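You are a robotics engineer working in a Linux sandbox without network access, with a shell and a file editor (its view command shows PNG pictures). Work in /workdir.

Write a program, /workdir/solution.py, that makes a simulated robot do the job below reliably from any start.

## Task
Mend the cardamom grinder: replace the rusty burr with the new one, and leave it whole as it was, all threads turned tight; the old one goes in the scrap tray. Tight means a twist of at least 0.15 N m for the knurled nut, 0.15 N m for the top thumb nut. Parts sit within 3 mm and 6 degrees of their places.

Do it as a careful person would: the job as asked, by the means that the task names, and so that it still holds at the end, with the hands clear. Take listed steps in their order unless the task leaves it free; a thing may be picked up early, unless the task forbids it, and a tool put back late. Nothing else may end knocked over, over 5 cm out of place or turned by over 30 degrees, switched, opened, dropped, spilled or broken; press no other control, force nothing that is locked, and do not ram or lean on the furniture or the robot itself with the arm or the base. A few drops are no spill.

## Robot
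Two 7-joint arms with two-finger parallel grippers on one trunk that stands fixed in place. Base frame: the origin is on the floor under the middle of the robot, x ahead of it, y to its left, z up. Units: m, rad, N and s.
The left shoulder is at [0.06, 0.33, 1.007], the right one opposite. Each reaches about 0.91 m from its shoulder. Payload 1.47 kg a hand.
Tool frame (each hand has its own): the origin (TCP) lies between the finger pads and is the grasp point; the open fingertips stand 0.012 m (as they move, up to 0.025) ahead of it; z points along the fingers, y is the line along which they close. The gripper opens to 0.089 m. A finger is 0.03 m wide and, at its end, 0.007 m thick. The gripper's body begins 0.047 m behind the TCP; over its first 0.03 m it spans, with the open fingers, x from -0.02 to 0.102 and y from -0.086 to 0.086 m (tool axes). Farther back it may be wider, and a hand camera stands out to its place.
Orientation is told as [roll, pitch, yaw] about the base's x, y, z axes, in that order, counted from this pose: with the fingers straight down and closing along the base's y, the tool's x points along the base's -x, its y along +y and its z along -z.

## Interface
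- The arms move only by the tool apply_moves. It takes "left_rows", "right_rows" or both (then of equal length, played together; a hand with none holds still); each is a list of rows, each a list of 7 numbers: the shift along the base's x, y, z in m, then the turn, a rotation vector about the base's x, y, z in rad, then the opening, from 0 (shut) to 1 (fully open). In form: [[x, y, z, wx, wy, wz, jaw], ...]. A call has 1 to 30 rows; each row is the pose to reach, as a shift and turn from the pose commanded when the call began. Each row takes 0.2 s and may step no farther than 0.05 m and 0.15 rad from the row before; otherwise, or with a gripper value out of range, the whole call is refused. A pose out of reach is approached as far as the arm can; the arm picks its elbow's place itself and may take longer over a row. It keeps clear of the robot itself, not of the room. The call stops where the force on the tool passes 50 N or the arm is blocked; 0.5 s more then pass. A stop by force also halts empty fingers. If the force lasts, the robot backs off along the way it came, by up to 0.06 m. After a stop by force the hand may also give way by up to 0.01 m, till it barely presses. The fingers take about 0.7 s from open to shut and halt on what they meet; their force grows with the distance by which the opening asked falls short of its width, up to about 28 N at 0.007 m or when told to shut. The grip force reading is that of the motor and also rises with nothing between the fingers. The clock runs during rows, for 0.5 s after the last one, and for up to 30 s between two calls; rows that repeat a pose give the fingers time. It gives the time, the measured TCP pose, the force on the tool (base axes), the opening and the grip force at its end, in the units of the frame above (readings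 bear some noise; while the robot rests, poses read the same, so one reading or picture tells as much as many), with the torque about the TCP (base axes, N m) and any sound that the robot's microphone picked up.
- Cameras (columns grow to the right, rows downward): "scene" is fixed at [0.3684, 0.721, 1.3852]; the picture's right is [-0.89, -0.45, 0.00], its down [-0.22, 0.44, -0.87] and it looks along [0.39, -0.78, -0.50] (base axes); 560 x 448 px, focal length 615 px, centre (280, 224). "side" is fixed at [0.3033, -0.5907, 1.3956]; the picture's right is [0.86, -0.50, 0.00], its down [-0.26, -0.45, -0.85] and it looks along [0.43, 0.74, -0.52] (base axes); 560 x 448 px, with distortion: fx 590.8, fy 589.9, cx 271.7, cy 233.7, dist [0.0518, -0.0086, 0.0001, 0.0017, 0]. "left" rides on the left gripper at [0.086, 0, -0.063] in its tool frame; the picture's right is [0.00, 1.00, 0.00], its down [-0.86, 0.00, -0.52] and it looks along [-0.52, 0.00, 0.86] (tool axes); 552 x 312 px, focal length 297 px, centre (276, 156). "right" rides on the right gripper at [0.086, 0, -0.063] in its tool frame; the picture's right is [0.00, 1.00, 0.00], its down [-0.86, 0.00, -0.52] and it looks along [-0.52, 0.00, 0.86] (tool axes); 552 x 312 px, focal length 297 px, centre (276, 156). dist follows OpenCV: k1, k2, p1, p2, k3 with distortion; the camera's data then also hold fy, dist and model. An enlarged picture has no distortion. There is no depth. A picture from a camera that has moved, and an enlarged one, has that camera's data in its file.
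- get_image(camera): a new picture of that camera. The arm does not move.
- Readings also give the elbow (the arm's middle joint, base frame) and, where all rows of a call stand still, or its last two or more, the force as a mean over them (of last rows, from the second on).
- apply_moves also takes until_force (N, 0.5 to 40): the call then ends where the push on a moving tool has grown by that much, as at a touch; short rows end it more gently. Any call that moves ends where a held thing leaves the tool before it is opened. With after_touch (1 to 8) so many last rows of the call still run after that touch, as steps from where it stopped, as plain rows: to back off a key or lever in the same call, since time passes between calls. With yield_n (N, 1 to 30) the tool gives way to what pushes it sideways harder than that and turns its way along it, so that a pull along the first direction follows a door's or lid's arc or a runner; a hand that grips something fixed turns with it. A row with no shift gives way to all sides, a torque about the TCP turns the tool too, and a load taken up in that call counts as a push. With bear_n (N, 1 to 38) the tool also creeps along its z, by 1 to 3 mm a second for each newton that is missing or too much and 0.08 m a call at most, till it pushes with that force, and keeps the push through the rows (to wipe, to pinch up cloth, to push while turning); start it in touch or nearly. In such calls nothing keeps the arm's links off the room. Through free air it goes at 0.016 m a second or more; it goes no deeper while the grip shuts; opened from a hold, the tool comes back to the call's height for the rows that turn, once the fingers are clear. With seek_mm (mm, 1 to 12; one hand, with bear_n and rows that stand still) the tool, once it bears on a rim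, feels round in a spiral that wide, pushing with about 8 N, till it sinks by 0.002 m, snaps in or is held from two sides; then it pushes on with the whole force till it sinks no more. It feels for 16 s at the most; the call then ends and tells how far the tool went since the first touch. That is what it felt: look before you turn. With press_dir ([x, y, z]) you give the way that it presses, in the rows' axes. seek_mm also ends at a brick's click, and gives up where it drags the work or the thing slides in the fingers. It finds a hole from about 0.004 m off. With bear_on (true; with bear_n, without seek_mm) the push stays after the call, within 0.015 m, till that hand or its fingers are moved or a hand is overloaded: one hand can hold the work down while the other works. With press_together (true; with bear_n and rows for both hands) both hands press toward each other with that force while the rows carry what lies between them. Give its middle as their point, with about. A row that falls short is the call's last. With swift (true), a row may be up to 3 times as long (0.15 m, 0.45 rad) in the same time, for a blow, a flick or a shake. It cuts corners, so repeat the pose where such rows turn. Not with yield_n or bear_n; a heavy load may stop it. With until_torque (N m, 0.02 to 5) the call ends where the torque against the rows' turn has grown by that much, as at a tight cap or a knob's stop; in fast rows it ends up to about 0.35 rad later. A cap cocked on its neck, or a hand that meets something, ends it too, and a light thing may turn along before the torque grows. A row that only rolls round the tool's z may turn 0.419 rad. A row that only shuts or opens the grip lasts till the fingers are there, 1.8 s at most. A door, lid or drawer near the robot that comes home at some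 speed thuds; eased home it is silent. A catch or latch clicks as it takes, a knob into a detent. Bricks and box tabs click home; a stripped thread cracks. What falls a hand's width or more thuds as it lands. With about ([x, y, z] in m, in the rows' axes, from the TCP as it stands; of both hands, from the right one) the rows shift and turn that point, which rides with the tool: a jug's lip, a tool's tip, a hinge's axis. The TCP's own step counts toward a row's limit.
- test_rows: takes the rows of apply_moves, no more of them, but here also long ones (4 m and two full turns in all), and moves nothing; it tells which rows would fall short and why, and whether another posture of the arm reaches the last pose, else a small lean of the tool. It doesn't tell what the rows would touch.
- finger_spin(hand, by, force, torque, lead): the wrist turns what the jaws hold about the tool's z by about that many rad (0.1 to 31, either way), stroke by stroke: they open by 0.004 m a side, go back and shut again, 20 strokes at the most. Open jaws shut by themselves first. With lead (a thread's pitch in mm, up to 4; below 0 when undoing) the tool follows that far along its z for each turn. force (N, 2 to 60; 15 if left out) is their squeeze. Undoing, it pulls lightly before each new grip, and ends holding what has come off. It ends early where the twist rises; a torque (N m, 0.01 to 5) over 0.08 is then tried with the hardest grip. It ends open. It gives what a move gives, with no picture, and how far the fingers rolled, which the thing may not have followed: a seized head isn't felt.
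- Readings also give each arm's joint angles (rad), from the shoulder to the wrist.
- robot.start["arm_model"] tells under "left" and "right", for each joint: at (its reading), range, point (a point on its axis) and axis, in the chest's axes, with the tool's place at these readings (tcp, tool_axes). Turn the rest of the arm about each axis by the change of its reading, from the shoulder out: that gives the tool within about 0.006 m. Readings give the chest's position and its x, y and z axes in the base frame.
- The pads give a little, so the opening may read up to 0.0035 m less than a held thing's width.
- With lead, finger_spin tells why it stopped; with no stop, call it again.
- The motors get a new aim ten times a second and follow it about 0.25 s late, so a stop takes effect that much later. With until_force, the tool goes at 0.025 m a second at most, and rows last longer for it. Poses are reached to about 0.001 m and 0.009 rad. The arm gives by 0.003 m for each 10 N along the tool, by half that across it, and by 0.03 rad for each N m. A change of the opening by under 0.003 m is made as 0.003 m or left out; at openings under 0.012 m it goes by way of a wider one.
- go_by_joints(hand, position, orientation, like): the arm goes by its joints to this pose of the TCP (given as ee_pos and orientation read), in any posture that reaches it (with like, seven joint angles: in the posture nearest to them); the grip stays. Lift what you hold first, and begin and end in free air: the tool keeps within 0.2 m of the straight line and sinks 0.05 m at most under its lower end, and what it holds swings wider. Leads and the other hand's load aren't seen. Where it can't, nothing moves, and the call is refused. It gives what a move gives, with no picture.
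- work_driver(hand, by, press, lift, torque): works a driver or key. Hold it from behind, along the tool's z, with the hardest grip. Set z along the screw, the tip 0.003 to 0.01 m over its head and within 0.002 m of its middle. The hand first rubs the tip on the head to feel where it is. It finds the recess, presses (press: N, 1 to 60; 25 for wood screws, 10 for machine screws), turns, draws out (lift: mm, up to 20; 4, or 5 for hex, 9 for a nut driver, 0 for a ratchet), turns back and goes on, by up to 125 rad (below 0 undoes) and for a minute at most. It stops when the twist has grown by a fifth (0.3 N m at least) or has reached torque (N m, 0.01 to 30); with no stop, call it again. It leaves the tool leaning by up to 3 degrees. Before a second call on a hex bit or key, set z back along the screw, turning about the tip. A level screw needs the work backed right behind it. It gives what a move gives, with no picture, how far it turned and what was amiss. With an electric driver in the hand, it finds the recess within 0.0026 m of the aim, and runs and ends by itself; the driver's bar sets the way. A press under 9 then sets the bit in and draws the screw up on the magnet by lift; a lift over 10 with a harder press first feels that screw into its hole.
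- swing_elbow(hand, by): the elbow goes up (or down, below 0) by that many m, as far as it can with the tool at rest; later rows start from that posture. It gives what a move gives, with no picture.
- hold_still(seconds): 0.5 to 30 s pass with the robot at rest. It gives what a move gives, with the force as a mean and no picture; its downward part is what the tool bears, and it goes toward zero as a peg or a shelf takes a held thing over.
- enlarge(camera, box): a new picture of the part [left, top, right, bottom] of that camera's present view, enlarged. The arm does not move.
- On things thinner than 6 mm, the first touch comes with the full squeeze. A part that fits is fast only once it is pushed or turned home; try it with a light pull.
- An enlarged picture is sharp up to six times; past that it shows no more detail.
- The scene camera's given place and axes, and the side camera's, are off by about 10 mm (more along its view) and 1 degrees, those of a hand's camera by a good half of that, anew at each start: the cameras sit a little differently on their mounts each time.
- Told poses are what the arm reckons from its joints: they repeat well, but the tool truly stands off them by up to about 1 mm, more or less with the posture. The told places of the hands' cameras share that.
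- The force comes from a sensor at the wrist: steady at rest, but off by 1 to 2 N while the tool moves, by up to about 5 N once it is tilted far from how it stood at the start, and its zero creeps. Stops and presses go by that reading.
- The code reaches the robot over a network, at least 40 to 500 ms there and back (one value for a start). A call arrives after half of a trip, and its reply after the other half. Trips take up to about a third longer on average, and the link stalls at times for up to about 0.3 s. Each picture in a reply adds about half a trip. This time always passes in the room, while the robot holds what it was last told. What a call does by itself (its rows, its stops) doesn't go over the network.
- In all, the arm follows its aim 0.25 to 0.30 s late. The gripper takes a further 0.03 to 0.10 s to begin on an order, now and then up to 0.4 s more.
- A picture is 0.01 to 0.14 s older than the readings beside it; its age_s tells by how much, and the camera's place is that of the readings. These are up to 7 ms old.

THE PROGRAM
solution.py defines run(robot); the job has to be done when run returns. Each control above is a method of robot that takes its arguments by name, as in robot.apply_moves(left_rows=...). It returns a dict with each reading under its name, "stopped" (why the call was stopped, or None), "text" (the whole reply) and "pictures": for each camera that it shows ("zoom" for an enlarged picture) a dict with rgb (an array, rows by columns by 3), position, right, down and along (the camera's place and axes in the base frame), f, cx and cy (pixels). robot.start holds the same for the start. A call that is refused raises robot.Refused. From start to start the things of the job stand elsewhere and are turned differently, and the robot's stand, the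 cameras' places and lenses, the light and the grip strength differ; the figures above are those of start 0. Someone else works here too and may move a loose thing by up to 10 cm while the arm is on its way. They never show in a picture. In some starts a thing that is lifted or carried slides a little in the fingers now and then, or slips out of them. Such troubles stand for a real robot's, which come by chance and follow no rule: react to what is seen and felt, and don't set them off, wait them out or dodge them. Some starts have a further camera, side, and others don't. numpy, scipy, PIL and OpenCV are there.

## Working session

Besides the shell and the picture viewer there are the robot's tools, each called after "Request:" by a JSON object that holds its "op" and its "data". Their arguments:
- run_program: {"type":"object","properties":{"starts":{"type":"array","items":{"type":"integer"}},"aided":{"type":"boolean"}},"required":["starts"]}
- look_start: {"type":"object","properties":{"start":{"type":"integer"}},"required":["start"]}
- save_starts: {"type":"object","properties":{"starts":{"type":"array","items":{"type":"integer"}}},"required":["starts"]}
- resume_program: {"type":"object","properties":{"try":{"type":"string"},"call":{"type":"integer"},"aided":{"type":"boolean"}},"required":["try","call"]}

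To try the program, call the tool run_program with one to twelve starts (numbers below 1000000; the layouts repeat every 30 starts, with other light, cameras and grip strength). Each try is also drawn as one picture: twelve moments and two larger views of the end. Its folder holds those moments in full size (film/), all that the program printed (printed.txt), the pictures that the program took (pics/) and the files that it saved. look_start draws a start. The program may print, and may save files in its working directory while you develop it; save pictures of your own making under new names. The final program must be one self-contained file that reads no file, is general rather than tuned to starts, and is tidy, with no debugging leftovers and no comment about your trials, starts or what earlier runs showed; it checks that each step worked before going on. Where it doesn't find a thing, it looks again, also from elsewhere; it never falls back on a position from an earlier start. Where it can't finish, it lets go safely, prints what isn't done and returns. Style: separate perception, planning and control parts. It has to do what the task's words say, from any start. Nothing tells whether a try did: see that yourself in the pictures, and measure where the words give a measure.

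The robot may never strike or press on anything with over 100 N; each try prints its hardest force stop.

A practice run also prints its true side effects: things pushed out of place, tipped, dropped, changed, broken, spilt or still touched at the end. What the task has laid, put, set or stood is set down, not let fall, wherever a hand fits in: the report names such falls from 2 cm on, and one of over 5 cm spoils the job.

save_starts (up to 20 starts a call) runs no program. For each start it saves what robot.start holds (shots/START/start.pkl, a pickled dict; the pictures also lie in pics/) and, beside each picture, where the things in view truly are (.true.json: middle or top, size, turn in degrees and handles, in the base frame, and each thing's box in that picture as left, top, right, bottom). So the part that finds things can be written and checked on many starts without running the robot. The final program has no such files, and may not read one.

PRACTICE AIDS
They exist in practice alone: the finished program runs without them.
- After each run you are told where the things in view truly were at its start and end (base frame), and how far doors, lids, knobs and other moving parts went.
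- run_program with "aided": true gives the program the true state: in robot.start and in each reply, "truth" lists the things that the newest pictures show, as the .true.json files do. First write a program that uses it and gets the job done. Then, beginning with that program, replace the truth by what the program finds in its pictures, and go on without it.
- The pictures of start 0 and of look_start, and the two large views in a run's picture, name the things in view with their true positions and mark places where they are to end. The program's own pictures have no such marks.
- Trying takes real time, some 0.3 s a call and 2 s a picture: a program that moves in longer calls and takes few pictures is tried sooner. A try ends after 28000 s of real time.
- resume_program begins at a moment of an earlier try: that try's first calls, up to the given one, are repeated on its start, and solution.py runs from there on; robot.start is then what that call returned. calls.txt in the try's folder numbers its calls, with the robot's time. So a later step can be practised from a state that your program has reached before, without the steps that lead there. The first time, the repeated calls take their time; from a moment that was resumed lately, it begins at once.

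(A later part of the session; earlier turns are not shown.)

```bash
cd /workdir && cat src/30_edges.py src/32_finding.py
```

```text
# ======================================================================================
# Perception
# ======================================================================================

class View:
    """A picture of the hand camera; mount is the camera's true frame within its told one.

    in_the_way lists the things that ride with the camera: the fingers and what they hold.
    """

    def __init__(self, picture, mount, gains=1.0):
        axes = np.column_stack([picture['right'], picture['down'], picture['along']])
        self.told = Frame(picture['position'], axes)
        self.camera = self.told * mount
        self.f, self.centre = picture['f'], np.array([picture['cx'], picture['cy']]) - 0.5
        self.rgb = cv2.GaussianBlur(np.float32(picture['rgb'] * gains), (0, 0), 0.8)
        self.size = np.array(self.rgb.shape[1::-1])
        self.gx = cv2.Sobel(self.rgb, -1, 1, 0) / 8
        self.gy = cv2.Sobel(self.rgb, -1, 0, 1) / 8
        xx, yy = (self.gx ** 2).sum(2), (self.gy ** 2).sum(2)
        self.grain = 0.2 + float(np.sqrt(np.percentile(xx + yy, 35)))
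        doubled = np.dstack([xx - yy, 2 * (self.gx * self.gy).sum(2)])
        doubled /= (xx + yy + (3 * self.grain) ** 2)[..., None]
        self.edge_field = cv2.GaussianBlur(doubled, (0, 0), 1.0)
        self.tool = self.told * CAMERA_IN_TOOL.inverse()
        self.in_the_way = []

    def project(self, points):
        local = self.camera.into(points)
        return self.centre + self.f * local[..., :2] / np.maximum(local[..., 2:], 1e-3)

    def on_plane(self, pixels, z):
        """Where the rays through these pixels meet the level plane at height z."""
        flat = (np.asarray(pixels, float) - self.centre) / self.f
        rays = np.concatenate([flat, np.ones_like(flat[..., :1])], -1) @ self.camera.R.T
        return self.camera.p + rays * ((z - self.camera.p[2]) / rays[..., 2:])

    def shows(self, pixels):
        return np.all((pixels > 2) & (pixels < self.size - 3), -1)

    def pixel_size(self, point):
        """The length that one pixel covers at this point."""
        return self.camera.into(point)[2] / self.f

    def normals(self, points, tangents):
        """The directions across these edges in the picture."""
        along = self.project(points + 1e-4 * tangents) - self.project(points)
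        along /= np.linalg.norm(along, axis=1, keepdims=True) + 1e-12
        return np.column_stack([along[:, 1], -along[:, 0]])


def sample(image, pixels):
    """The image's values at a two-dimensional array of pixels; zero outside it."""
    return cv2.remap(image, pixels.astype(np.float32), None, cv2.INTER_LINEAR)


def hidden(points, eye, things):
    """Which points have one of the things between them and the eye."""
    covered = np.zeros(len(points), bool)
    for thing in things:
        start = thing.frame.into(points)
        ray = thing.frame.into(eye) - start + 1e-9
        for solid in thing.solids:
            a, b = (solid.low - start) / ray, (solid.high - start) / ray
            enter = np.maximum(np.minimum(a, b).max(1), 0.008)
            leave = np.minimum(np.maximum(a, b).min(1), 1.0)
            crossing = np.flatnonzero((leave > enter) & ~covered)
            shares = np.linspace(enter[crossing], leave[crossing], 40).T[..., None]
            covered[crossing] = solid.holds(
                start[crossing, None] + shares * ray[crossing, None]).any(1)
    return covered


def visible_edges(view, things, others=()):
    """Points and directions of the things' edges that neither they nor the others hide."""
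    eye = view.camera.p
    edges = [(thing.frame.out(points), tangents @ thing.frame.R.T)
             for thing in things for solid in thing.solids
             for points, tangents in solid.edges(thing.frame.into(eye))]
    points, tangents = (np.vstack(column) for column in zip(*edges))
    seen = ~hidden(points, eye, [*things, *others, *view.in_the_way])
    return points[seen], tangents[seen]


def edge_scores(view, points, tangents, shifts):
    """How well the picture bears out the edges at each shift, from -1 to 1."""
    if len(points) == 0:
        return np.zeros(len(shifts))
    nx, ny = view.normals(points, tangents).T
    wanted = np.column_stack([nx * nx - ny * ny, 2 * nx * ny]).astype(np.float32)
    scores = [(sample(view.edge_field, view.project(some[:, None] + points)) * wanted).sum((1, 2))
              for some in np.array_split(shifts, 1 + len(shifts) // 2000)]
    return np.concatenate(scores) / len(points)


def nearest_edges(view, points, tangents, reach):
    """For each edge point the way across it, how many pixels that way the picture has an edge
    that runs alike, and whether it has one within reach."""
    normals = view.normals(points, tangents)
    steps = np.arange(-np.ceil(reach) - 1, np.ceil(reach) + 1.1, 0.5)
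    pixels = view.project(points)[:, None] + steps[:, None] * normals[:, None]
    gx, gy = sample(view.gx, pixels), sample(view.gy, pixels)
    nx, ny = normals.T[..., None, None]
    across = np.linalg.norm(gx * nx + gy * ny, axis=2)
    along = np.linalg.norm(gy * nx - gx * ny, axis=2)
    before, here, after = across[:, :-2], across[:, 1:-1], across[:, 2:]
    peak = (here >= before) & (here > after) & (here > 2 * view.grain) & (here > 1.8 * along[:, 1:-1])
    merit = peak * np.sqrt(here) * np.exp(-(steps[1:-1] / reach) ** 2)
    rows, best = np.arange(len(points)), merit.argmax(1)
    before, here, after = before[rows, best], here[rows, best], after[rows, best]
    offsets = steps[best + 1] + 0.25 * (after - before) / np.maximum(2 * here - before - after, 1e-6)
    return normals, offsets, peak[rows, best] & (np.abs(offsets) < reach)


Fit = namedtuple('Fit', 'frame support count')


def refine(view, build, frame, spread, others=()):
    """Fit the things that build(frame) gives to the picture's edges.

    spread tells how far the frame may be off, along and about the base's axes. The fit's
    support is the share of the edges in sight that the picture bears out, count their number.
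    """
    stiffness = np.diag(1 / np.maximum(spread, 1e-6) ** 2)
    change = np.zeros(6)
    fitted = frame
    for reaches in ((5.0, 4.0, 3.0), (2.5, 2.0, 2.0)):
        points, tangents = visible_edges(view, build(fitted), others)
        inside = view.shows(view.project(points))
        own_points, own_tangents = fitted.into(points[inside]), tangents[inside] @ fitted.R
        if inside.sum() < 8:
            return Fit(frame, 0.0, 0)
        for reach in reaches:
            points = fitted.out(own_points)
            normals, offsets, found = nearest_edges(view, points, own_tangents @ fitted.R.T, reach)
            local = view.camera.into(points)
            pull = np.column_stack([normals, -(normals * local[:, :2]).sum(1) / local[:, 2]])
            pull = pull * view.f / local[:, 2:] @ view.camera.R.T
            slope = np.hstack([pull, np.cross(points - fitted.p, pull)])
            step = np.zeros(6)
            for scale in (0.6 * reach, 0.4 * reach, 0.3 * reach):
                weighted = slope.T * (0.5 * found / (1 + ((offsets - slope @ step) / scale) ** 2))
                step = np.linalg.solve(weighted @ slope + stiffness,
                                       weighted @ offsets - stiffness @ change)
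            change += step
            fitted = frame.moved(change[:3], change[3:])
    agree = found & (np.abs(offsets - slope @ step) < 1.3)
    return Fit(fitted, float(agree.mean()), len(agree))


def borne_out(fit, support=0.55):
    return fit is not None and fit.count >= 20 and fit.support >= support


MAT_COLOUR = np.array([74.0, 95.0, 121.0])


def white_balance(rgb):
    """The gains that give the mat, the large bluish thing in a picture, its own colour."""
    bluish = rgb[rgb[..., 2] > np.maximum(1.05 * rgb[..., :2].max(-1), 30)]
    return MAT_COLOUR / np.median(bluish, 0) if bluish.size > 0.08 * rgb.size else None


def warmth(rgb):
    """Red against blue: above zero for brass and rust, about zero for steel, below for the mat."""
    return (rgb[..., 0] - rgb[..., 2]) / (rgb[..., 0] + rgb[..., 2] + 10)


def is_blue(rgb):
    return (warmth(rgb) < -0.12) & (rgb[..., 2] > 1.08 * rgb[..., 1])


def is_red(rgb):
    red, green, blue = np.moveaxis(rgb, -1, 0)
    return (red > 1.4 * np.maximum(green, blue) + 8) & (green < 1.2 * blue + 0.1 * red)


def colour_suits(view, part, faces):
    """For each row of points on the part's face, whether they mostly have its colour."""
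    pixels = view.project(faces)
    tint = warmth(sample(view.rgb, pixels))
    right = tint > 0.16 if part.warm else np.abs(tint) < 0.16
    return (right & view.shows(pixels)).mean(-1) >= 0.35


def patch(view, colour, z):
    """The rectangle round the largest patch of a colour: its frame and half sizes, long first."""
    mask = cv2.morphologyEx(colour(view.rgb).astype(np.uint8), cv2.MORPH_OPEN, np.ones((5, 5)))
    outlines = cv2.findContours(mask, cv2.RETR_EXTERNAL, cv2.CHAIN_APPROX_SIMPLE)[0]
    if not outlines:
        return None, np.zeros(2)
    outline = view.on_plane(max(outlines, key=cv2.contourArea)[:, 0], z)
    centre, sizes, degrees = cv2.minAreaRect(outline[:, :2].astype(np.float32))
    yaw = np.radians(degrees + 90 * (sizes[1] > sizes[0]))
    return Frame.upright((*centre, z), yaw), np.sort(sizes)[::-1] / 2


def find_mat(view, z):
    frame, halves = patch(view, is_blue, z)
    return (frame, halves) if halves.min() > 0.1 else None


def find_tray(view, z):
    rim = TRAY[1].high[2]
    frame, halves = patch(view, is_red, z + rim)
    return frame.moved(-UP * rim) if np.abs(halves - TRAY[0].high[:2]).max() < 0.008 else None


def best_yaw(view, things, frame, limit=np.pi):
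    """The frame, turned about the upright to where the things' off-axis edges fit best."""
    edges = [(thing.frame.out(points) - frame.p, tangents @ thing.frame.R.T)
             for thing in things for solid in thing.solids if not solid.centred
             for points, tangents in solid.edges(thing.frame.into(view.camera.p))]
    if not edges:
        return frame
    arms, tangents = (np.vstack(column) for column in zip(*edges))

    def score(angle):
        back = turn(UP * angle).T
        return edge_scores(view, arms @ back + frame.p, tangents @ back, np.zeros((1, 3)))[0]

    return frame.moved(spin=UP * max(span(-limit, limit, 0.02), key=score))


def track(view, build, frame, radius, spread, others=(), rises=(0.0,), yaw_limit=0.0):
    """Find things within a radius of where they are expected, at one of the given rises."""
    points, tangents = visible_edges(view, build(frame), others)
    few = slice(None, None, 1 + len(points) // 200)
    across = span(-radius, radius, 2 * view.pixel_size(frame.p + UP * 0.02))
    shifts = lattice(across, across, rises)
    frame = frame.moved(shifts[edge_scores(view, points[few], tangents[few], shifts).argmax()])
    if yaw_limit:
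        frame = best_yaw(view, build(frame), frame, yaw_limit)
    return refine(view, build, frame, spread, others)


STANDING = np.array([0.002, 0.002, 0.0004, 0.002, 0.002, 0.03])
LOOSELY = np.array([0.002, 0.002, 0.002, 0.04, 0.04, 0.03])


def sweep(view, build, rests, places, count):
    """The most promising frames: one of the rests (frames at the origin) at one of the places."""
    cells = np.unique(np.floor(places[:, :2] / 0.16), axis=0, return_inverse=True)[1].ravel()
    best, choice = np.full(len(places), -1.0), np.zeros(len(places), int)
    for cell in np.unique(cells):
        members = np.flatnonzero(cells == cell)
        middle = places[members].mean(0)
        for index, rest in enumerate(rests):
            points, tangents = visible_edges(view, build(rest.moved(middle)))
            few = slice(None, None, 1 + len(points) // 120)
            scores = edge_scores(view, points[few], tangents[few], places[members] - middle)
            choice[members[scores > best[members]]] = index
            best[members] = np.maximum(best[members], scores)
    for _ in range(min(count, len(places))):
        top = best.argmax()
        yield rests[choice[top]].moved(places[top])
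        best[np.linalg.norm(places - places[top], axis=1) < 0.008] = -1


def places_in_view(view, scene, centre, radius):
    """A fine grid of places on the level surfaces round a centre, as far as the view shows."""
    across = span(-radius, radius, 2 * view.pixel_size(centre))
    places = scene.grounded(centre + lattice(across, across, [0.0]))
    return places[scene.on_mat(places, -0.15) & view.shows(view.project(places))]


def find_grinder(view, scene):
    """Search the whole mat for the grinder."""
    places = places_in_view(view, scene, scene.mat.p, scene.mat_halves[0])
    places = places[scene.on_mat(places, 0.02)] * [1, 1, 0] + UP * scene.mat.p[2]
    fits = []
    for frame in sweep(view, scene.grinder, [Frame()], places, 5):
        frame = best_yaw(view, scene.grinder(frame), frame)
        fits.append(track(view, scene.grinder, frame, 0.006, STANDING * [1, 1, 20, 1, 1, 1],
                          rises=span(-0.04, 0.04, 0.01), yaw_limit=0.1))
    return max(fits, key=lambda fit: fit.support, default=None)


def track_grinder(view, scene, radius=0.008):
    start = Frame.upright((*scene.body.p[:2], scene.mat.p[2]), scene.body.yaw)
    return track(view, scene.grinder, start, radius, STANDING, scene.strewn())


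def track_on_shaft(view, scene, part, lowest, highest, yaw, yaw_limit):
    """Fit a part on the shaft, its foot between these heights over the grinder's."""
    frame = Frame.upright(scene.body.p + UP * lowest, yaw)
    return track(view, part.at, frame, 0.0015, LOOSELY, scene.things(without=[part]),
                 span(0, highest - lowest, 0.0007), yaw_limit)


def track_loose(view, scene, part, radius):
    """Fit a part near the place where it was last known to lie."""
    frame = scene.loose[part]
    fit = track(view, part.at, frame, radius, LOOSELY * [1, 1, 0.4, 0.5, 0.5, 2],
                scene.things(without=[part]), yaw_limit=0.3 * (frame.tilt < 0.3))
    suits = colour_suits(view, part, fit.frame.out(part.face)[None])[0]
    return fit if suits else fit._replace(support=0.0)


def find_loose(view, scene, part, centre, radius):
    """Search round a centre for a part that stands somewhere."""
    others = scene.things(without=[part])
    places = places_in_view(view, scene, centre, radius)
    suits = [colour_suits(view, part, some[:, None] + part.face)
             for some in np.array_split(places, 1 + len(places) // 20000) if len(some)]
    places = places[np.concatenate(suits)] if suits else places
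    for other, frame in scene.loose.items():
        if other is not part:
            places = places[np.linalg.norm(places - frame.p, axis=1) > 0.012]
    fits = [refine(view, part.at, best_yaw(view, part.at(frame), frame), STANDING, others)
            for frame in sweep(view, part.at, [Frame.upright((0, 0, 0), -0.5)], places, 8)]
    return max(fits, key=lambda fit: fit.support * min(fit.count, 50), default=None)


def ground_looks(view, colour, points, things):
    """Whether those points of the ground that are in sight have this colour."""
    pixels = view.project(points)
    near = [hidden(points + shift, view.camera.p, [*things, *view.in_the_way])
            for shift in circle(0.005, 6)]
    seen = view.shows(pixels) & ~np.any(near, 0)
    return np.count_nonzero(~colour(sample(view.rgb, pixels[None])[0][seen])) <= 3


def calibrate(sightings, build):
    """The camera's mount and the grinder's frame, from views of it and its fit in each."""
    matches = []
    for view, frame in sightings:
        points, tangents = visible_edges(view, build(frame))
        normals, offsets, found = nearest_edges(view, points, tangents, 2.0)
        pixels = view.project(points) + offsets[:, None] * normals
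        matches.append((view, frame.into(points[found]), pixels[found], normals[found]))
    first = Frame.upright(sightings[0][1].p, sightings[0][1].yaw)

    def unpack(values):
        return Frame(values[:3], turn(values[3:6])), first.moved(values[6:9], UP * values[9])

    def misses(values):
        mount, body = unpack(values)
        across = []
        for view, points, pixels, normals in matches:
            view.camera = view.told * mount
            across.append(((view.project(body.out(points)) - pixels) * normals).sum(1))
        return np.concatenate(across)

    rough = least_squares(misses, np.zeros(10), x_scale=MM)
    fine = least_squares(misses, rough.x, x_scale=MM, loss='soft_l1', f_scale=0.7)
    return (*unpack(fine.x), float(np.median(np.abs(fine.fun))))


class Camera:
    """The left hand's camera."""
    OVERVIEW = [[(left, top, left + 207, top + 117) for left in (69, 276)] for top in (0, 117)]

    def __init__(self, robot):
        self.robot = robot
        self.mount, self.gains = Frame(), None
        self.whole = View(robot.start['pictures']['left'], self.mount)

    def enlarged(self, box):
        return self.robot.enlarge(camera='left', box=[int(v) for v in box])['pictures']['zoom']

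    def close_up(self, tool, point, radius):
        """A view that shows at least this radius round the point, if the camera can."""
        lens = self.whole
        lens.camera = tool * CAMERA_IN_TOOL * self.mount
        half_height = np.clip(radius / lens.pixel_size(point), 30, lens.size[1] / 2)
        half = np.floor(lens.size * half_height / lens.size[1])
        middle = np.clip(np.round(lens.project(point)), half, lens.size - half)
        return View(self.enlarged([*(middle - half), *(middle + half)]), self.mount, self.gains)

    def overview(self):
        """A sharp view of what lies beyond the fingers, put together from four enlargements."""
        tiles = [[self.enlarged(box) for box in row] for row in self.OVERVIEW]
        rgb = np.vstack([np.hstack([tile['rgb'] for tile in row]) for row in tiles])
        if self.gains is None:
            self.gains = white_balance(rgb)
        return View({**tiles[0][0], 'rgb': rgb}, self.mount, 1.0 if self.gains is None else self.gains)
```

```bash
cd /workdir && cat src/40_planning.py src/50_control.py
```

```text
# ======================================================================================
# Planning
# ======================================================================================

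WRIST_RANGE = 2.85
HOVER = 0.070
OVER_SHAFT = SHAFT_TOP + 0.007
STRAIGHT_DOWN = 0.543


def azimuth(point):
    """The heading from the shoulder to the point; the wrist is mid-range at this heading."""
    return float(np.arctan2(point[1] - SHOULDER[1], point[0] - SHOULDER[0]))


def spare_reach(points, heading, lean):
    """How much farther the arm could stretch with the TCP at these points."""
    along = Pose(np.zeros(3), heading, lean).frame.R[:, 2]
    to_wrist = points - 0.247 * along - SHOULDER
    ahead = to_wrist @ along
    aside = np.sqrt((to_wrist ** 2).sum(-1) - ahead ** 2)
    return 0.6475 - np.hypot(ahead, aside - 0.076)


def within_reach(pose):
    """The pose, drawn towards the shoulder as far as it must be."""
    for _ in range(100):
        if spare_reach(*pose) >= 0:
            break
        pose = pose.shifted(-0.002 * level(azimuth(pose.p)))
    return pose


def wrist_angle(heading, point):
    return wrap(heading - np.arctan2(point[..., 1] - SHOULDER[1], point[..., 0] - SHOULDER[0]))


def wrist_limit(lean):
    return WRIST_RANGE if abs(lean) < 0.25 else 1.75


def easiest(heading, point):
    """The heading, give or take full turns, that twists the wrist least."""
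    return azimuth(point) + float(wrist_angle(heading, point))


def grasp_pose(part, foot, heading, lean):
    """The pose to grip an upright part; leaning fingers take it with their lower corners."""
    pad = np.array([-0.013 * min(1.0, lean / 0.5), 0.0, finger_reach(part.width)])
    return Pose(foot + UP * part.grip - Pose(np.zeros(3), heading, lean).frame.out(pad), heading, lean)


def placing_pose(in_hand, foot, heading):
    """The pose that holds a part upright with its foot there; in_hand is its frame in the tool."""
    lean = float(np.arctan2(in_hand.R[0, 2], -in_hand.R[2, 2]))
    return Pose(foot - Pose(np.zeros(3), heading, lean).frame.out(in_hand.p), heading, lean)


def lookouts(middle):
    """Poses from which the camera looks straight down at the work, first from over its middle."""
    for x, y, height in ((-0.07, 0.0, 0.60), (0.06, 0.10, 0.42), (0.04, -0.12, 0.42),
                         (-0.10, 0.22, 0.45), (-0.10, -0.20, 0.45)):
        pose = Pose(np.zeros(3), 0.0, STRAIGHT_DOWN)
        yield within_reach(pose.shifted(middle + [x, y, height] - pose.frame.out(CAMERA_IN_TOOL.p)))


def calibration_poses(body):
    """Poses well over the grinder that see it with the hand turned every way."""
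    heading = azimuth(body.p)
    upright = within_reach(Pose(body.p + UP * 0.235 - 0.02 * level(heading), heading, 0.0))
    return [Pose(body.p + UP * 0.245, heading, 0.75), upright,
            upright._replace(heading=heading + 2.1), upright._replace(heading=heading - 2.1)]


def hand_points(opening):
    return surface_of(HAND + finger_solids(opening))


def underside(points):
    """The lowest of the points in each narrow upright column."""
    points = points[np.argsort(points[:, 2])]
    columns = np.floor(points[:, :2] / 0.005).astype(int) @ [1000, 1]
    return points[np.unique(columns, return_index=True)[1]]


class Terrain:
    """A map of heights. What lies beside and behind the mat is unknown, so it counts as high."""
    CELL, CELLS = 0.002, 560

    def __init__(self, scene, things, known=0.05):
        self.corner = scene.mat.p[:2] - self.CELL * self.CELLS / 2
        self.top = scene.mat.p[2]
        self.heights = np.full((self.CELLS, self.CELLS), self.top + 0.19, np.float32)
        self.grown = {}
        corners = scene.mat.out(lattice([-1, 1], [-1, 1], [0]) * [*(scene.mat_halves + known), 0])
        self.heights[self.covered(np.vstack([corners, corners - [0.5, 0, 0]]))] = -np.inf
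        self.heights[:self.cells(corners)[:, 0].min()] = -np.inf
        self.heights = np.maximum(self.heights, self.top - MAT_THICKNESS)
        self.add(scene.mat.out(lattice([-1, 1], [-1, 1], [0]) * [*scene.mat_halves, 0]))
        for thing in things:
            for solid in thing.solids:
                self.add(thing.frame.out(solid.surface))

    def cells(self, points):
        return np.clip(((points[..., :2] - self.corner) / self.CELL).astype(np.int32),
                       0, self.CELLS - 1)

    def covered(self, points):
        mask = np.zeros(self.heights.shape, np.uint8)
        cv2.fillConvexPoly(mask, cv2.convexHull(self.cells(points)[:, ::-1].copy()), 1)
        return mask > 0

    def add(self, points):
        np.maximum(self.heights, points[:, 2].max(), out=self.heights, where=self.covered(points))

    def lift(self, cloud, places, margin):
        """How far the cloud of points must rise from each place to clear all by a level margin."""
        if margin not in self.grown:
            size = 2 * int(round(margin / self.CELL)) + 1
            disc = cv2.getStructuringElement(cv2.MORPH_ELLIPSE, (size, size))
            self.grown[margin] = cv2.dilate(self.heights, disc)
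        cells = self.cells(places[..., None, :] + cloud)
        under = self.grown[margin][cells[..., 0], cells[..., 1]]
        return (under - cloud[:, 2]).max(-1) - places[..., 2]

    def room(self, points, pose):
        """The level margin that the tool's points have in this pose, or -1 if they touch."""
        cloud = underside(pose.frame.out(points) - pose.p)
        return next((margin for margin in (0.014, 0.010, 0.006, 0.004, 0.002)
                     if self.lift(cloud, pose.p, margin) <= 0), -1.0)


def plan_path(terrain, points, start, goal, margin, gap):
    """Poses from start to goal that keep the tool's points clear, and no higher than need be."""
    stride = max(apart(start.p, goal.p), 0.08 * abs(goal.heading - start.heading),
                 0.15 * abs(goal.lean - start.lean))
    if stride < 0.004:
        return [goal]
    shares = span(0, 1, 0.008 / stride)
    poses = [start.towards(goal, s).at_height(min(start.p[2], goal.p[2])) for s in shares]
    for clearance in (gap, 0.0):
        lifts = [terrain.lift(pose.frame.out(points) - pose.p, pose.p, margin) for pose in poses]
        needed = np.array([pose.p[2] + max(0, lift + clearance) for pose, lift in zip(poses, lifts)]
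                          + [start.p[2], goal.p[2]])
        where = np.array([*shares, 0, 1]) * stride
        heights = [(needed - 3 * np.abs(where - here)).max() for here in where[:-2]]
        poses = [within_reach(pose.at_height(z)) for pose, z in zip(poses, heights)]
    return poses + [goal]


def shaft_headings(scene, part, yaw):
    """Headings to hold a part on the shaft with; the jaws lie across a crank's arm or a bar."""
    if not part.period:
        return [azimuth(scene.body.p)]
    turned = [easiest(yaw + angle, scene.body.p) for angle in np.arange(0, 6, part.period)]
    return sorted(turned, key=lambda heading: abs(heading - azimuth(scene.body.p)))


def plan_shaft_grasp(scene, part, frame):
    """The grasp of a part on the shaft with which the arm can also lift it off."""
    grasps = [grasp_pose(part, frame.p, heading, lean) for lean in part.leans
              for heading in shaft_headings(scene, part, frame.yaw)]
    rise = UP * (scene.body.p[2] + OVER_SHAFT - frame.p[2])
    return max(grasps, key=lambda grasp: min(0.002, spare_reach(*grasp.shifted(rise))))


def plan_pick(scene, part, lean):
    """The roomiest grasp of a part that stands loose, with this lean if it can be.

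    Its heading is the part's yaw, if that serves, so that the part goes back as it came.
    """
    frame, points = scene.loose[part], hand_points(part.opening)
    terrain = Terrain(scene, scene.obstacles(without=[part]))
    turns = [0, -0.25, 0.25] + np.arange(0, 6, part.period)[:, None] if part.period else span(-3, 3, 0.25)
    best, best_merit = None, -np.inf
    for other_lean in (lean, 0.0, 0.25, 0.45, 0.66):
        for angle in np.ravel(turns):
            grasp = grasp_pose(part, frame.p, easiest(frame.yaw + angle, frame.p), other_lean)
            twist = abs(grasp.heading - azimuth(frame.p))
            if twist > wrist_limit(other_lean) or spare_reach(*grasp.shifted(UP * 0.03)) < 0.003:
                continue
            room = terrain.room(points, grasp)
            askew = abs(np.sin(angle)) if part.period else 0.0
            merit = (min(room, 0.010) - 0.001 * twist - 0.002 * abs(wrap(angle)) - 0.03 * askew
                     - 0.008 * (abs(other_lean - lean) > 0.05))
            if room > 0 and merit > best_merit:
                best, best_merit = grasp, merit
    return best


Spot = namedtuple('Spot', 'foot heading')


def best_spot(terrain, part, lean, feet, costs, gap, margin, keep_clear=()):
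    """Of these places for the part's foot the cheapest where it and the hand have room."""
    best = (np.inf, None)
    points = hand_points(part.opening)
    for heading in np.arange(-np.pi, np.pi, np.pi / 10):
        grasp = grasp_pose(part, np.zeros(3), heading, lean)
        shape = Frame.upright(np.zeros(3), heading).out(part.surface)
        twist = np.abs(wrist_angle(heading, feet))
        cost = costs + 0.02 * twist
        fit = np.flatnonzero((twist < 1.6) & (cost < best[0])
                             & (spare_reach(feet + grasp.p + UP * 0.05, heading, lean) > 0.006))
        fit = fit[terrain.lift(underside(shape), feet[fit], gap) <= 0.5 * MM]
        fit = fit[terrain.lift(underside(grasp.frame.out(points)), feet[fit], margin) <= 0]
        low = [cloud[cloud[:, 2] < feet[0, 2] + part.height + 0.005, :2] for cloud in keep_clear]
        for index in fit[np.argsort(cost[fit])]:
            outline = (underside(shape) + feet[index])[:, None, :2]
            if all(np.linalg.norm(outline - cloud, axis=2).min(initial=1) > margin for cloud in low):
                best = (cost[index], Spot(feet[index], easiest(heading, feet[index])))
                break
    return best[1]


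def plan_parking(scene, leans):
    """Spots on the mat for the parts that leans lists, with room for the hand at each of them."""
    feet = scene.mat.out(lattice(*(span(-h, h, 0.01) for h in scene.mat_halves), [0.0]))
    keep_clear = []
    if NEW_BURR in scene.loose and NEW_BURR not in leans:
        stripped = copy(scene)
        stripped.stack = {}
        grasp = plan_pick(stripped, NEW_BURR, NEW_BURR.leans[0])
        keep_clear += [underside(grasp.frame.out(hand_points(NEW_BURR.opening)))] if grasp else []
    for gap, margin in ((0.030, 0.014), (0.022, 0.010), (0.014, 0.008), (0.008, 0.004)):
        spots, parked, hands = {}, [], list(keep_clear)
        for part in sorted(leans, key=lambda part: -part.width - part.radius):
            gone = [other for other in leans if other.seat >= part.seat]
            terrain = Terrain(scene, scene.obstacles(without=gone) + parked)
            inner = feet[scene.on_mat(feet, gap + min(part.radius, 0.03))]
            costs = np.linalg.norm(inner - scene.body.p, axis=1)
            spot = best_spot(terrain, part, leans[part], inner, costs, gap, margin, hands)
            if spot is None:
                break
            spots[part] = spot
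            parked += part.at(Frame.upright(*spot))
            grasp = grasp_pose(part, *spot, leans[part])
            hands.append(underside(grasp.frame.out(hand_points(part.opening))))
        else:
            return spots
    return None


def plan_scrapping(scene, part, lean):
    """A spot for the part in the tray."""
    across = span(-0.024, 0.024, 0.006)
    feet = scene.tray.out(lattice(across, across, [TRAY_FLOOR]))
    costs = 3 * np.linalg.norm(feet - scene.tray.p, axis=1)
    terrain = Terrain(scene, scene.obstacles())
    spots = (best_spot(terrain, part, lean, feet, costs, 0.008, margin) for margin in (0.010, 0.004))
    return next((spot for spot in spots if spot), None)


# ======================================================================================
# Control
# ======================================================================================

class Mishap(Exception):
    """A step went wrong in a way that another attempt may mend."""


class Slipped(Mishap):
    """The part has left the fingers."""


class Stuck(Exception):
    """The job can't be finished."""


class Arm:
    """The left arm. Its poses are those that the hand camera tells, so both agree."""
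    DOWN = np.diag([-1.0, 1.0, -1.0])
    EASY_POSTURE = [0.2, 0.1, 0.25, 1.5, -0.1, 0.9, 0.45]
    ROLL_STEP, TURN_STEP = 0.41, 0.135

    def __init__(self, robot):
        self.robot = robot
        self.reading = robot.start
        self.aim = None
        self.drift = np.zeros(3)
        self.jaw = FULL_OPENING
        self.gripped = None

    @property
    def tool(self):
        turned = Rotation.from_euler('xyz', self.reading['left_orientation']).as_matrix()
        return Frame(self.reading['left_ee_pos'] + self.drift, turned @ self.DOWN)

    @property
    def force(self):
        return np.array(self.reading['left_force'])

    @property
    def twist(self):
        return self.reading['left_moment'][2]

    @property
    def opening(self):
        return self.reading['left_grip_width']

    @property
    def wrist(self):
        return self.reading['left_joint angles'][6]

    def clear_other_arm(self):
        """Swing the right arm aside about its shoulder."""
        arm = np.array(self.reading['right_ee_pos']) - SHOULDER * [1, -1, 1]
        rows = [[*(turn(UP * angle) @ arm - arm), 0, 0, angle, 1] for angle in -span(0, 0.9, 0.08)]
        self.reading = self.robot.apply_moves(right_rows=np.array(rows[1:]).tolist())

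    def unfold(self, pose):
        """Go to a pose in the posture that all later moves keep."""
        angles = Rotation.from_matrix(pose.frame.R @ self.DOWN).as_euler('xyz')
        self.reading = self.robot.go_by_joints(hand='left', position=(pose.p - self.drift).tolist(),
                                               orientation=angles.tolist(), like=self.EASY_POSTURE)
        self.aim = pose

    def align(self, tool):
        """Take note of where a picture, taken in free air, tells that the tool is."""
        shift = tool.p - self.tool.p
        self.drift += shift
        self.aim = self.aim.shifted((shift + tool.p - self.aim.p) / 2)

    def measured_pose(self, near):
        tool = self.tool
        heading = np.arctan2(tool.R[0, 1], -tool.R[1, 1])
        lean = np.arctan2(tool.R[2, 0], -tool.R[2, 2])
        return Pose(tool.p, near.heading + wrap(heading - near.heading), float(lean))

    def resume_from(self, path):
        """After a stop, find where on the path the commanded pose has come to rest."""
        fine = [a.towards(b, s) for a, b in zip(path, path[1:]) for s in span(0, 1, 0.05)]
        tool = self.tool
        near = min(fine, key=lambda pose: np.linalg.norm(pose.p - tool.p)
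                   + 0.05 * np.linalg.norm(pose.frame.R - tool.R))
        measured = self.measured_pose(near)
        if apart(near.p, tool.p) > 1.5 * MM or abs(near.lean - measured.lean) > 0.02:
            return measured
        return near.at_height(tool.p[2])

    def play(self, poses, jaws=None, **guards):
        """Run one row for each pose. Tells whether the arm was stopped on the way."""
        jaws = jaws or [self.jaw] * len(poses)
        while poses:
            rows = self.rows(poses, jaws)
            self.reading = self.robot.apply_moves(left_rows=rows, **guards)
            path, self.jaw = [self.aim, *poses[:len(rows)]], jaws[len(rows) - 1]
            poses, jaws = poses[len(rows):], jaws[len(rows):]
            stopped = bool(self.reading['stopped'])
            self.aim = self.resume_from(path) if stopped else path[-1]
            if self.gripped and self.opening < self.gripped - 0.006:
                self.gripped = None
                raise Slipped('it left the fingers')
            if stopped:
                return True
        return False

    def rows(self, poses, jaws):
        """The rows for as many of the poses as go into one call."""
        rows, back = [], self.aim.frame.R.T
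        rolling = all(pose.lean == self.aim.lean == 0 for pose in poses[:30])
        for pose, jaw in zip(poses[:30], jaws):
            if rolling:
                spin = UP * (pose.heading - self.aim.heading)
            else:
                spin = Rotation.from_matrix(pose.frame.R @ back).as_rotvec()
                if rows and np.linalg.norm(spin - rows[-1][3:6]) > 0.148:
                    break
            rows.append(np.array([*(pose.p - self.aim.p), *spin, min(1, jaw / FULL_OPENING)]).tolist())
        return rows

    def move(self, way, step, **guards):
        """Follow straight lines through the poses, by at most a step in each row."""
        way = [self.aim, *way]
        legs = [max(np.linalg.norm(b.p - a.p) / step, 1e-6,
                    np.hypot(b.heading - a.heading, b.lean - a.lean) / self.TURN_STEP)
                for a, b in zip(way, way[1:])]
        ends = np.cumsum([0, *legs])
        poses = []
        for at in span(0, ends[-1], 1)[1:-1]:
            leg = np.searchsorted(ends, at) - 1
            poses.append(way[leg].towards(way[leg + 1], (at - ends[leg]) / legs[leg]))
        return self.play(poses + way[-1:], **guards)

    def fly(self, way, step):
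        """Move through free air, and make sure of having got there."""
        unloaded = self.force
        for _ in range(2):
            stopped = self.move(way, step)
            measured = self.measured_pose(self.aim)
            if stopped or np.linalg.norm(self.force - unloaded) > 7:
                self.aim = measured
                self.move([measured.shifted(UP * 0.02)], 0.01)
                raise Mishap('the hand met something on its way')
            if (np.linalg.norm(measured.p - self.aim.p) < 2.5 * MM
                    and np.linalg.norm(self.tool.R - self.aim.frame.R) < 0.04):
                return
            self.aim, way = measured, way[-1:]
        if np.linalg.norm(self.aim.p - way[-1].p) > 0.005:
            raise Mishap('the arm does not reach that far')

    def lower(self, pose, force=3.5):
        """Creep to the pose till something is felt. Tells how far above it the tool ended."""
        self.move([pose], 0.003, until_force=force)
        return self.tool.p[2] - pose.p[2]

    def open(self, width):
        self.gripped = None
        self.play([self.aim], [width])

    def shut_on(self, width, poses=()):
        """Shut the jaws, after going through any poses, on something this wide."""
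        poses = list(poses) or [self.aim]
        self.play(poses, [self.jaw] * (len(poses) - 1) + [0.0])
        if abs(self.opening - width) > 0.004:
            raise Mishap('the jaws did not close on it')
        self.gripped = self.opening

    def yield_sideways(self, unloaded):
        """Move till something gripped that can't move aside pushes no more."""
        for _ in range(3):
            push = (self.force - unloaded) * [1, 1, 0]
            if np.linalg.norm(push) < 2:
                return
            self.play([self.aim.shifted(np.clip(push * 0.2 * MM, -2 * MM, 2 * MM))])

    def rolled(self, angle, rise, step=ROLL_STEP):
        """The poses that roll the upright tool by an angle while it rises."""
        end = Pose(self.aim.p + UP * rise, self.aim.heading + angle, 0.0)
        return [self.aim.towards(end, s) for s in span(0, 1, step / max(abs(angle), step))[1:]]

    def regrip(self, part, wrist):
        """Let go of a nut, roll the wrist to this angle and grip the nut again."""
        poses = [self.aim, *self.rolled(wrist - self.wrist, 0.0)]
        self.gripped, self.jaw = None, part.width + 0.010
        self.shut_on(part.width, poses + poses[-1:])

    def unscrew(self, nut, turns):
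        """Turn a nut off its thread; it is on by about so many turns. Ends holding it."""
        unloaded, done = self.force, 0.0
        while done < 2 * np.pi * (THREAD_TURNS + 4):
            self.regrip(nut, -WRIST_RANGE)
            self.yield_sideways(unloaded)
            angle = WRIST_RANGE - self.wrist
            self.play(self.rolled(angle, nut.pitch * angle / (2 * np.pi)))
            done += angle
            if done > 2 * np.pi * turns + 1:
                low = self.aim
                held_back = self.move([low.shifted(UP * 0.005)], 0.001, until_force=5)
                if not held_back and self.force[2] - unloaded[2] > -2.5:
                    return
                self.move([low], 0.002)
        raise Stuck(f'the {nut.name} does not come off')

    def run_down(self, nut, turns):
        """Turn a nut down its thread till it meets resistance, due in about so many turns."""
        unloaded, left = self.force, 2 * np.pi * turns - 1.0
        while left > -2 * np.pi * 2.5:
            if self.wrist < 0.6 - WRIST_RANGE or not self.gripped:
                self.regrip(nut, WRIST_RANGE)
                self.yield_sideways(unloaded)
            angle = self.wrist + WRIST_RANGE
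            angle, step = (min(angle, left), self.ROLL_STEP) if left > 0.3 else (min(angle, 3), 0.12)
            sink = nut.pitch * angle / (2 * np.pi) * (self.force[2] - unloaded[2] < 5)
            if self.play(self.rolled(-angle, -sink, step), until_torque=0.08):
                return
            left -= angle
        raise Mishap('it does not take to its thread')

    def tighten(self, nut):
        """Twist a nut that has run down, in small steps. Tells the twist that it has borne."""
        self.open(nut.width + 0.010)
        unloaded = self.twist
        self.regrip(nut, max(self.wrist, 2 - WRIST_RANGE))
        twists = [0.0]
        while len(twists) < 40:
            step = 0.07 if twists[-1] < 0.1 else 0.035
            self.play(self.rolled(-step, 0.0) * 3)
            twists.append(self.twist - unloaded)
            borne = max(map(min, twists, twists[1:]))
            if borne >= nut.twist or self.wrist < -WRIST_RANGE:
                break
            if borne > TIGHT + 0.02 and len(twists) > 10 and min(twists[-8:]) > borne - 0.04:
                break
        return borne
```

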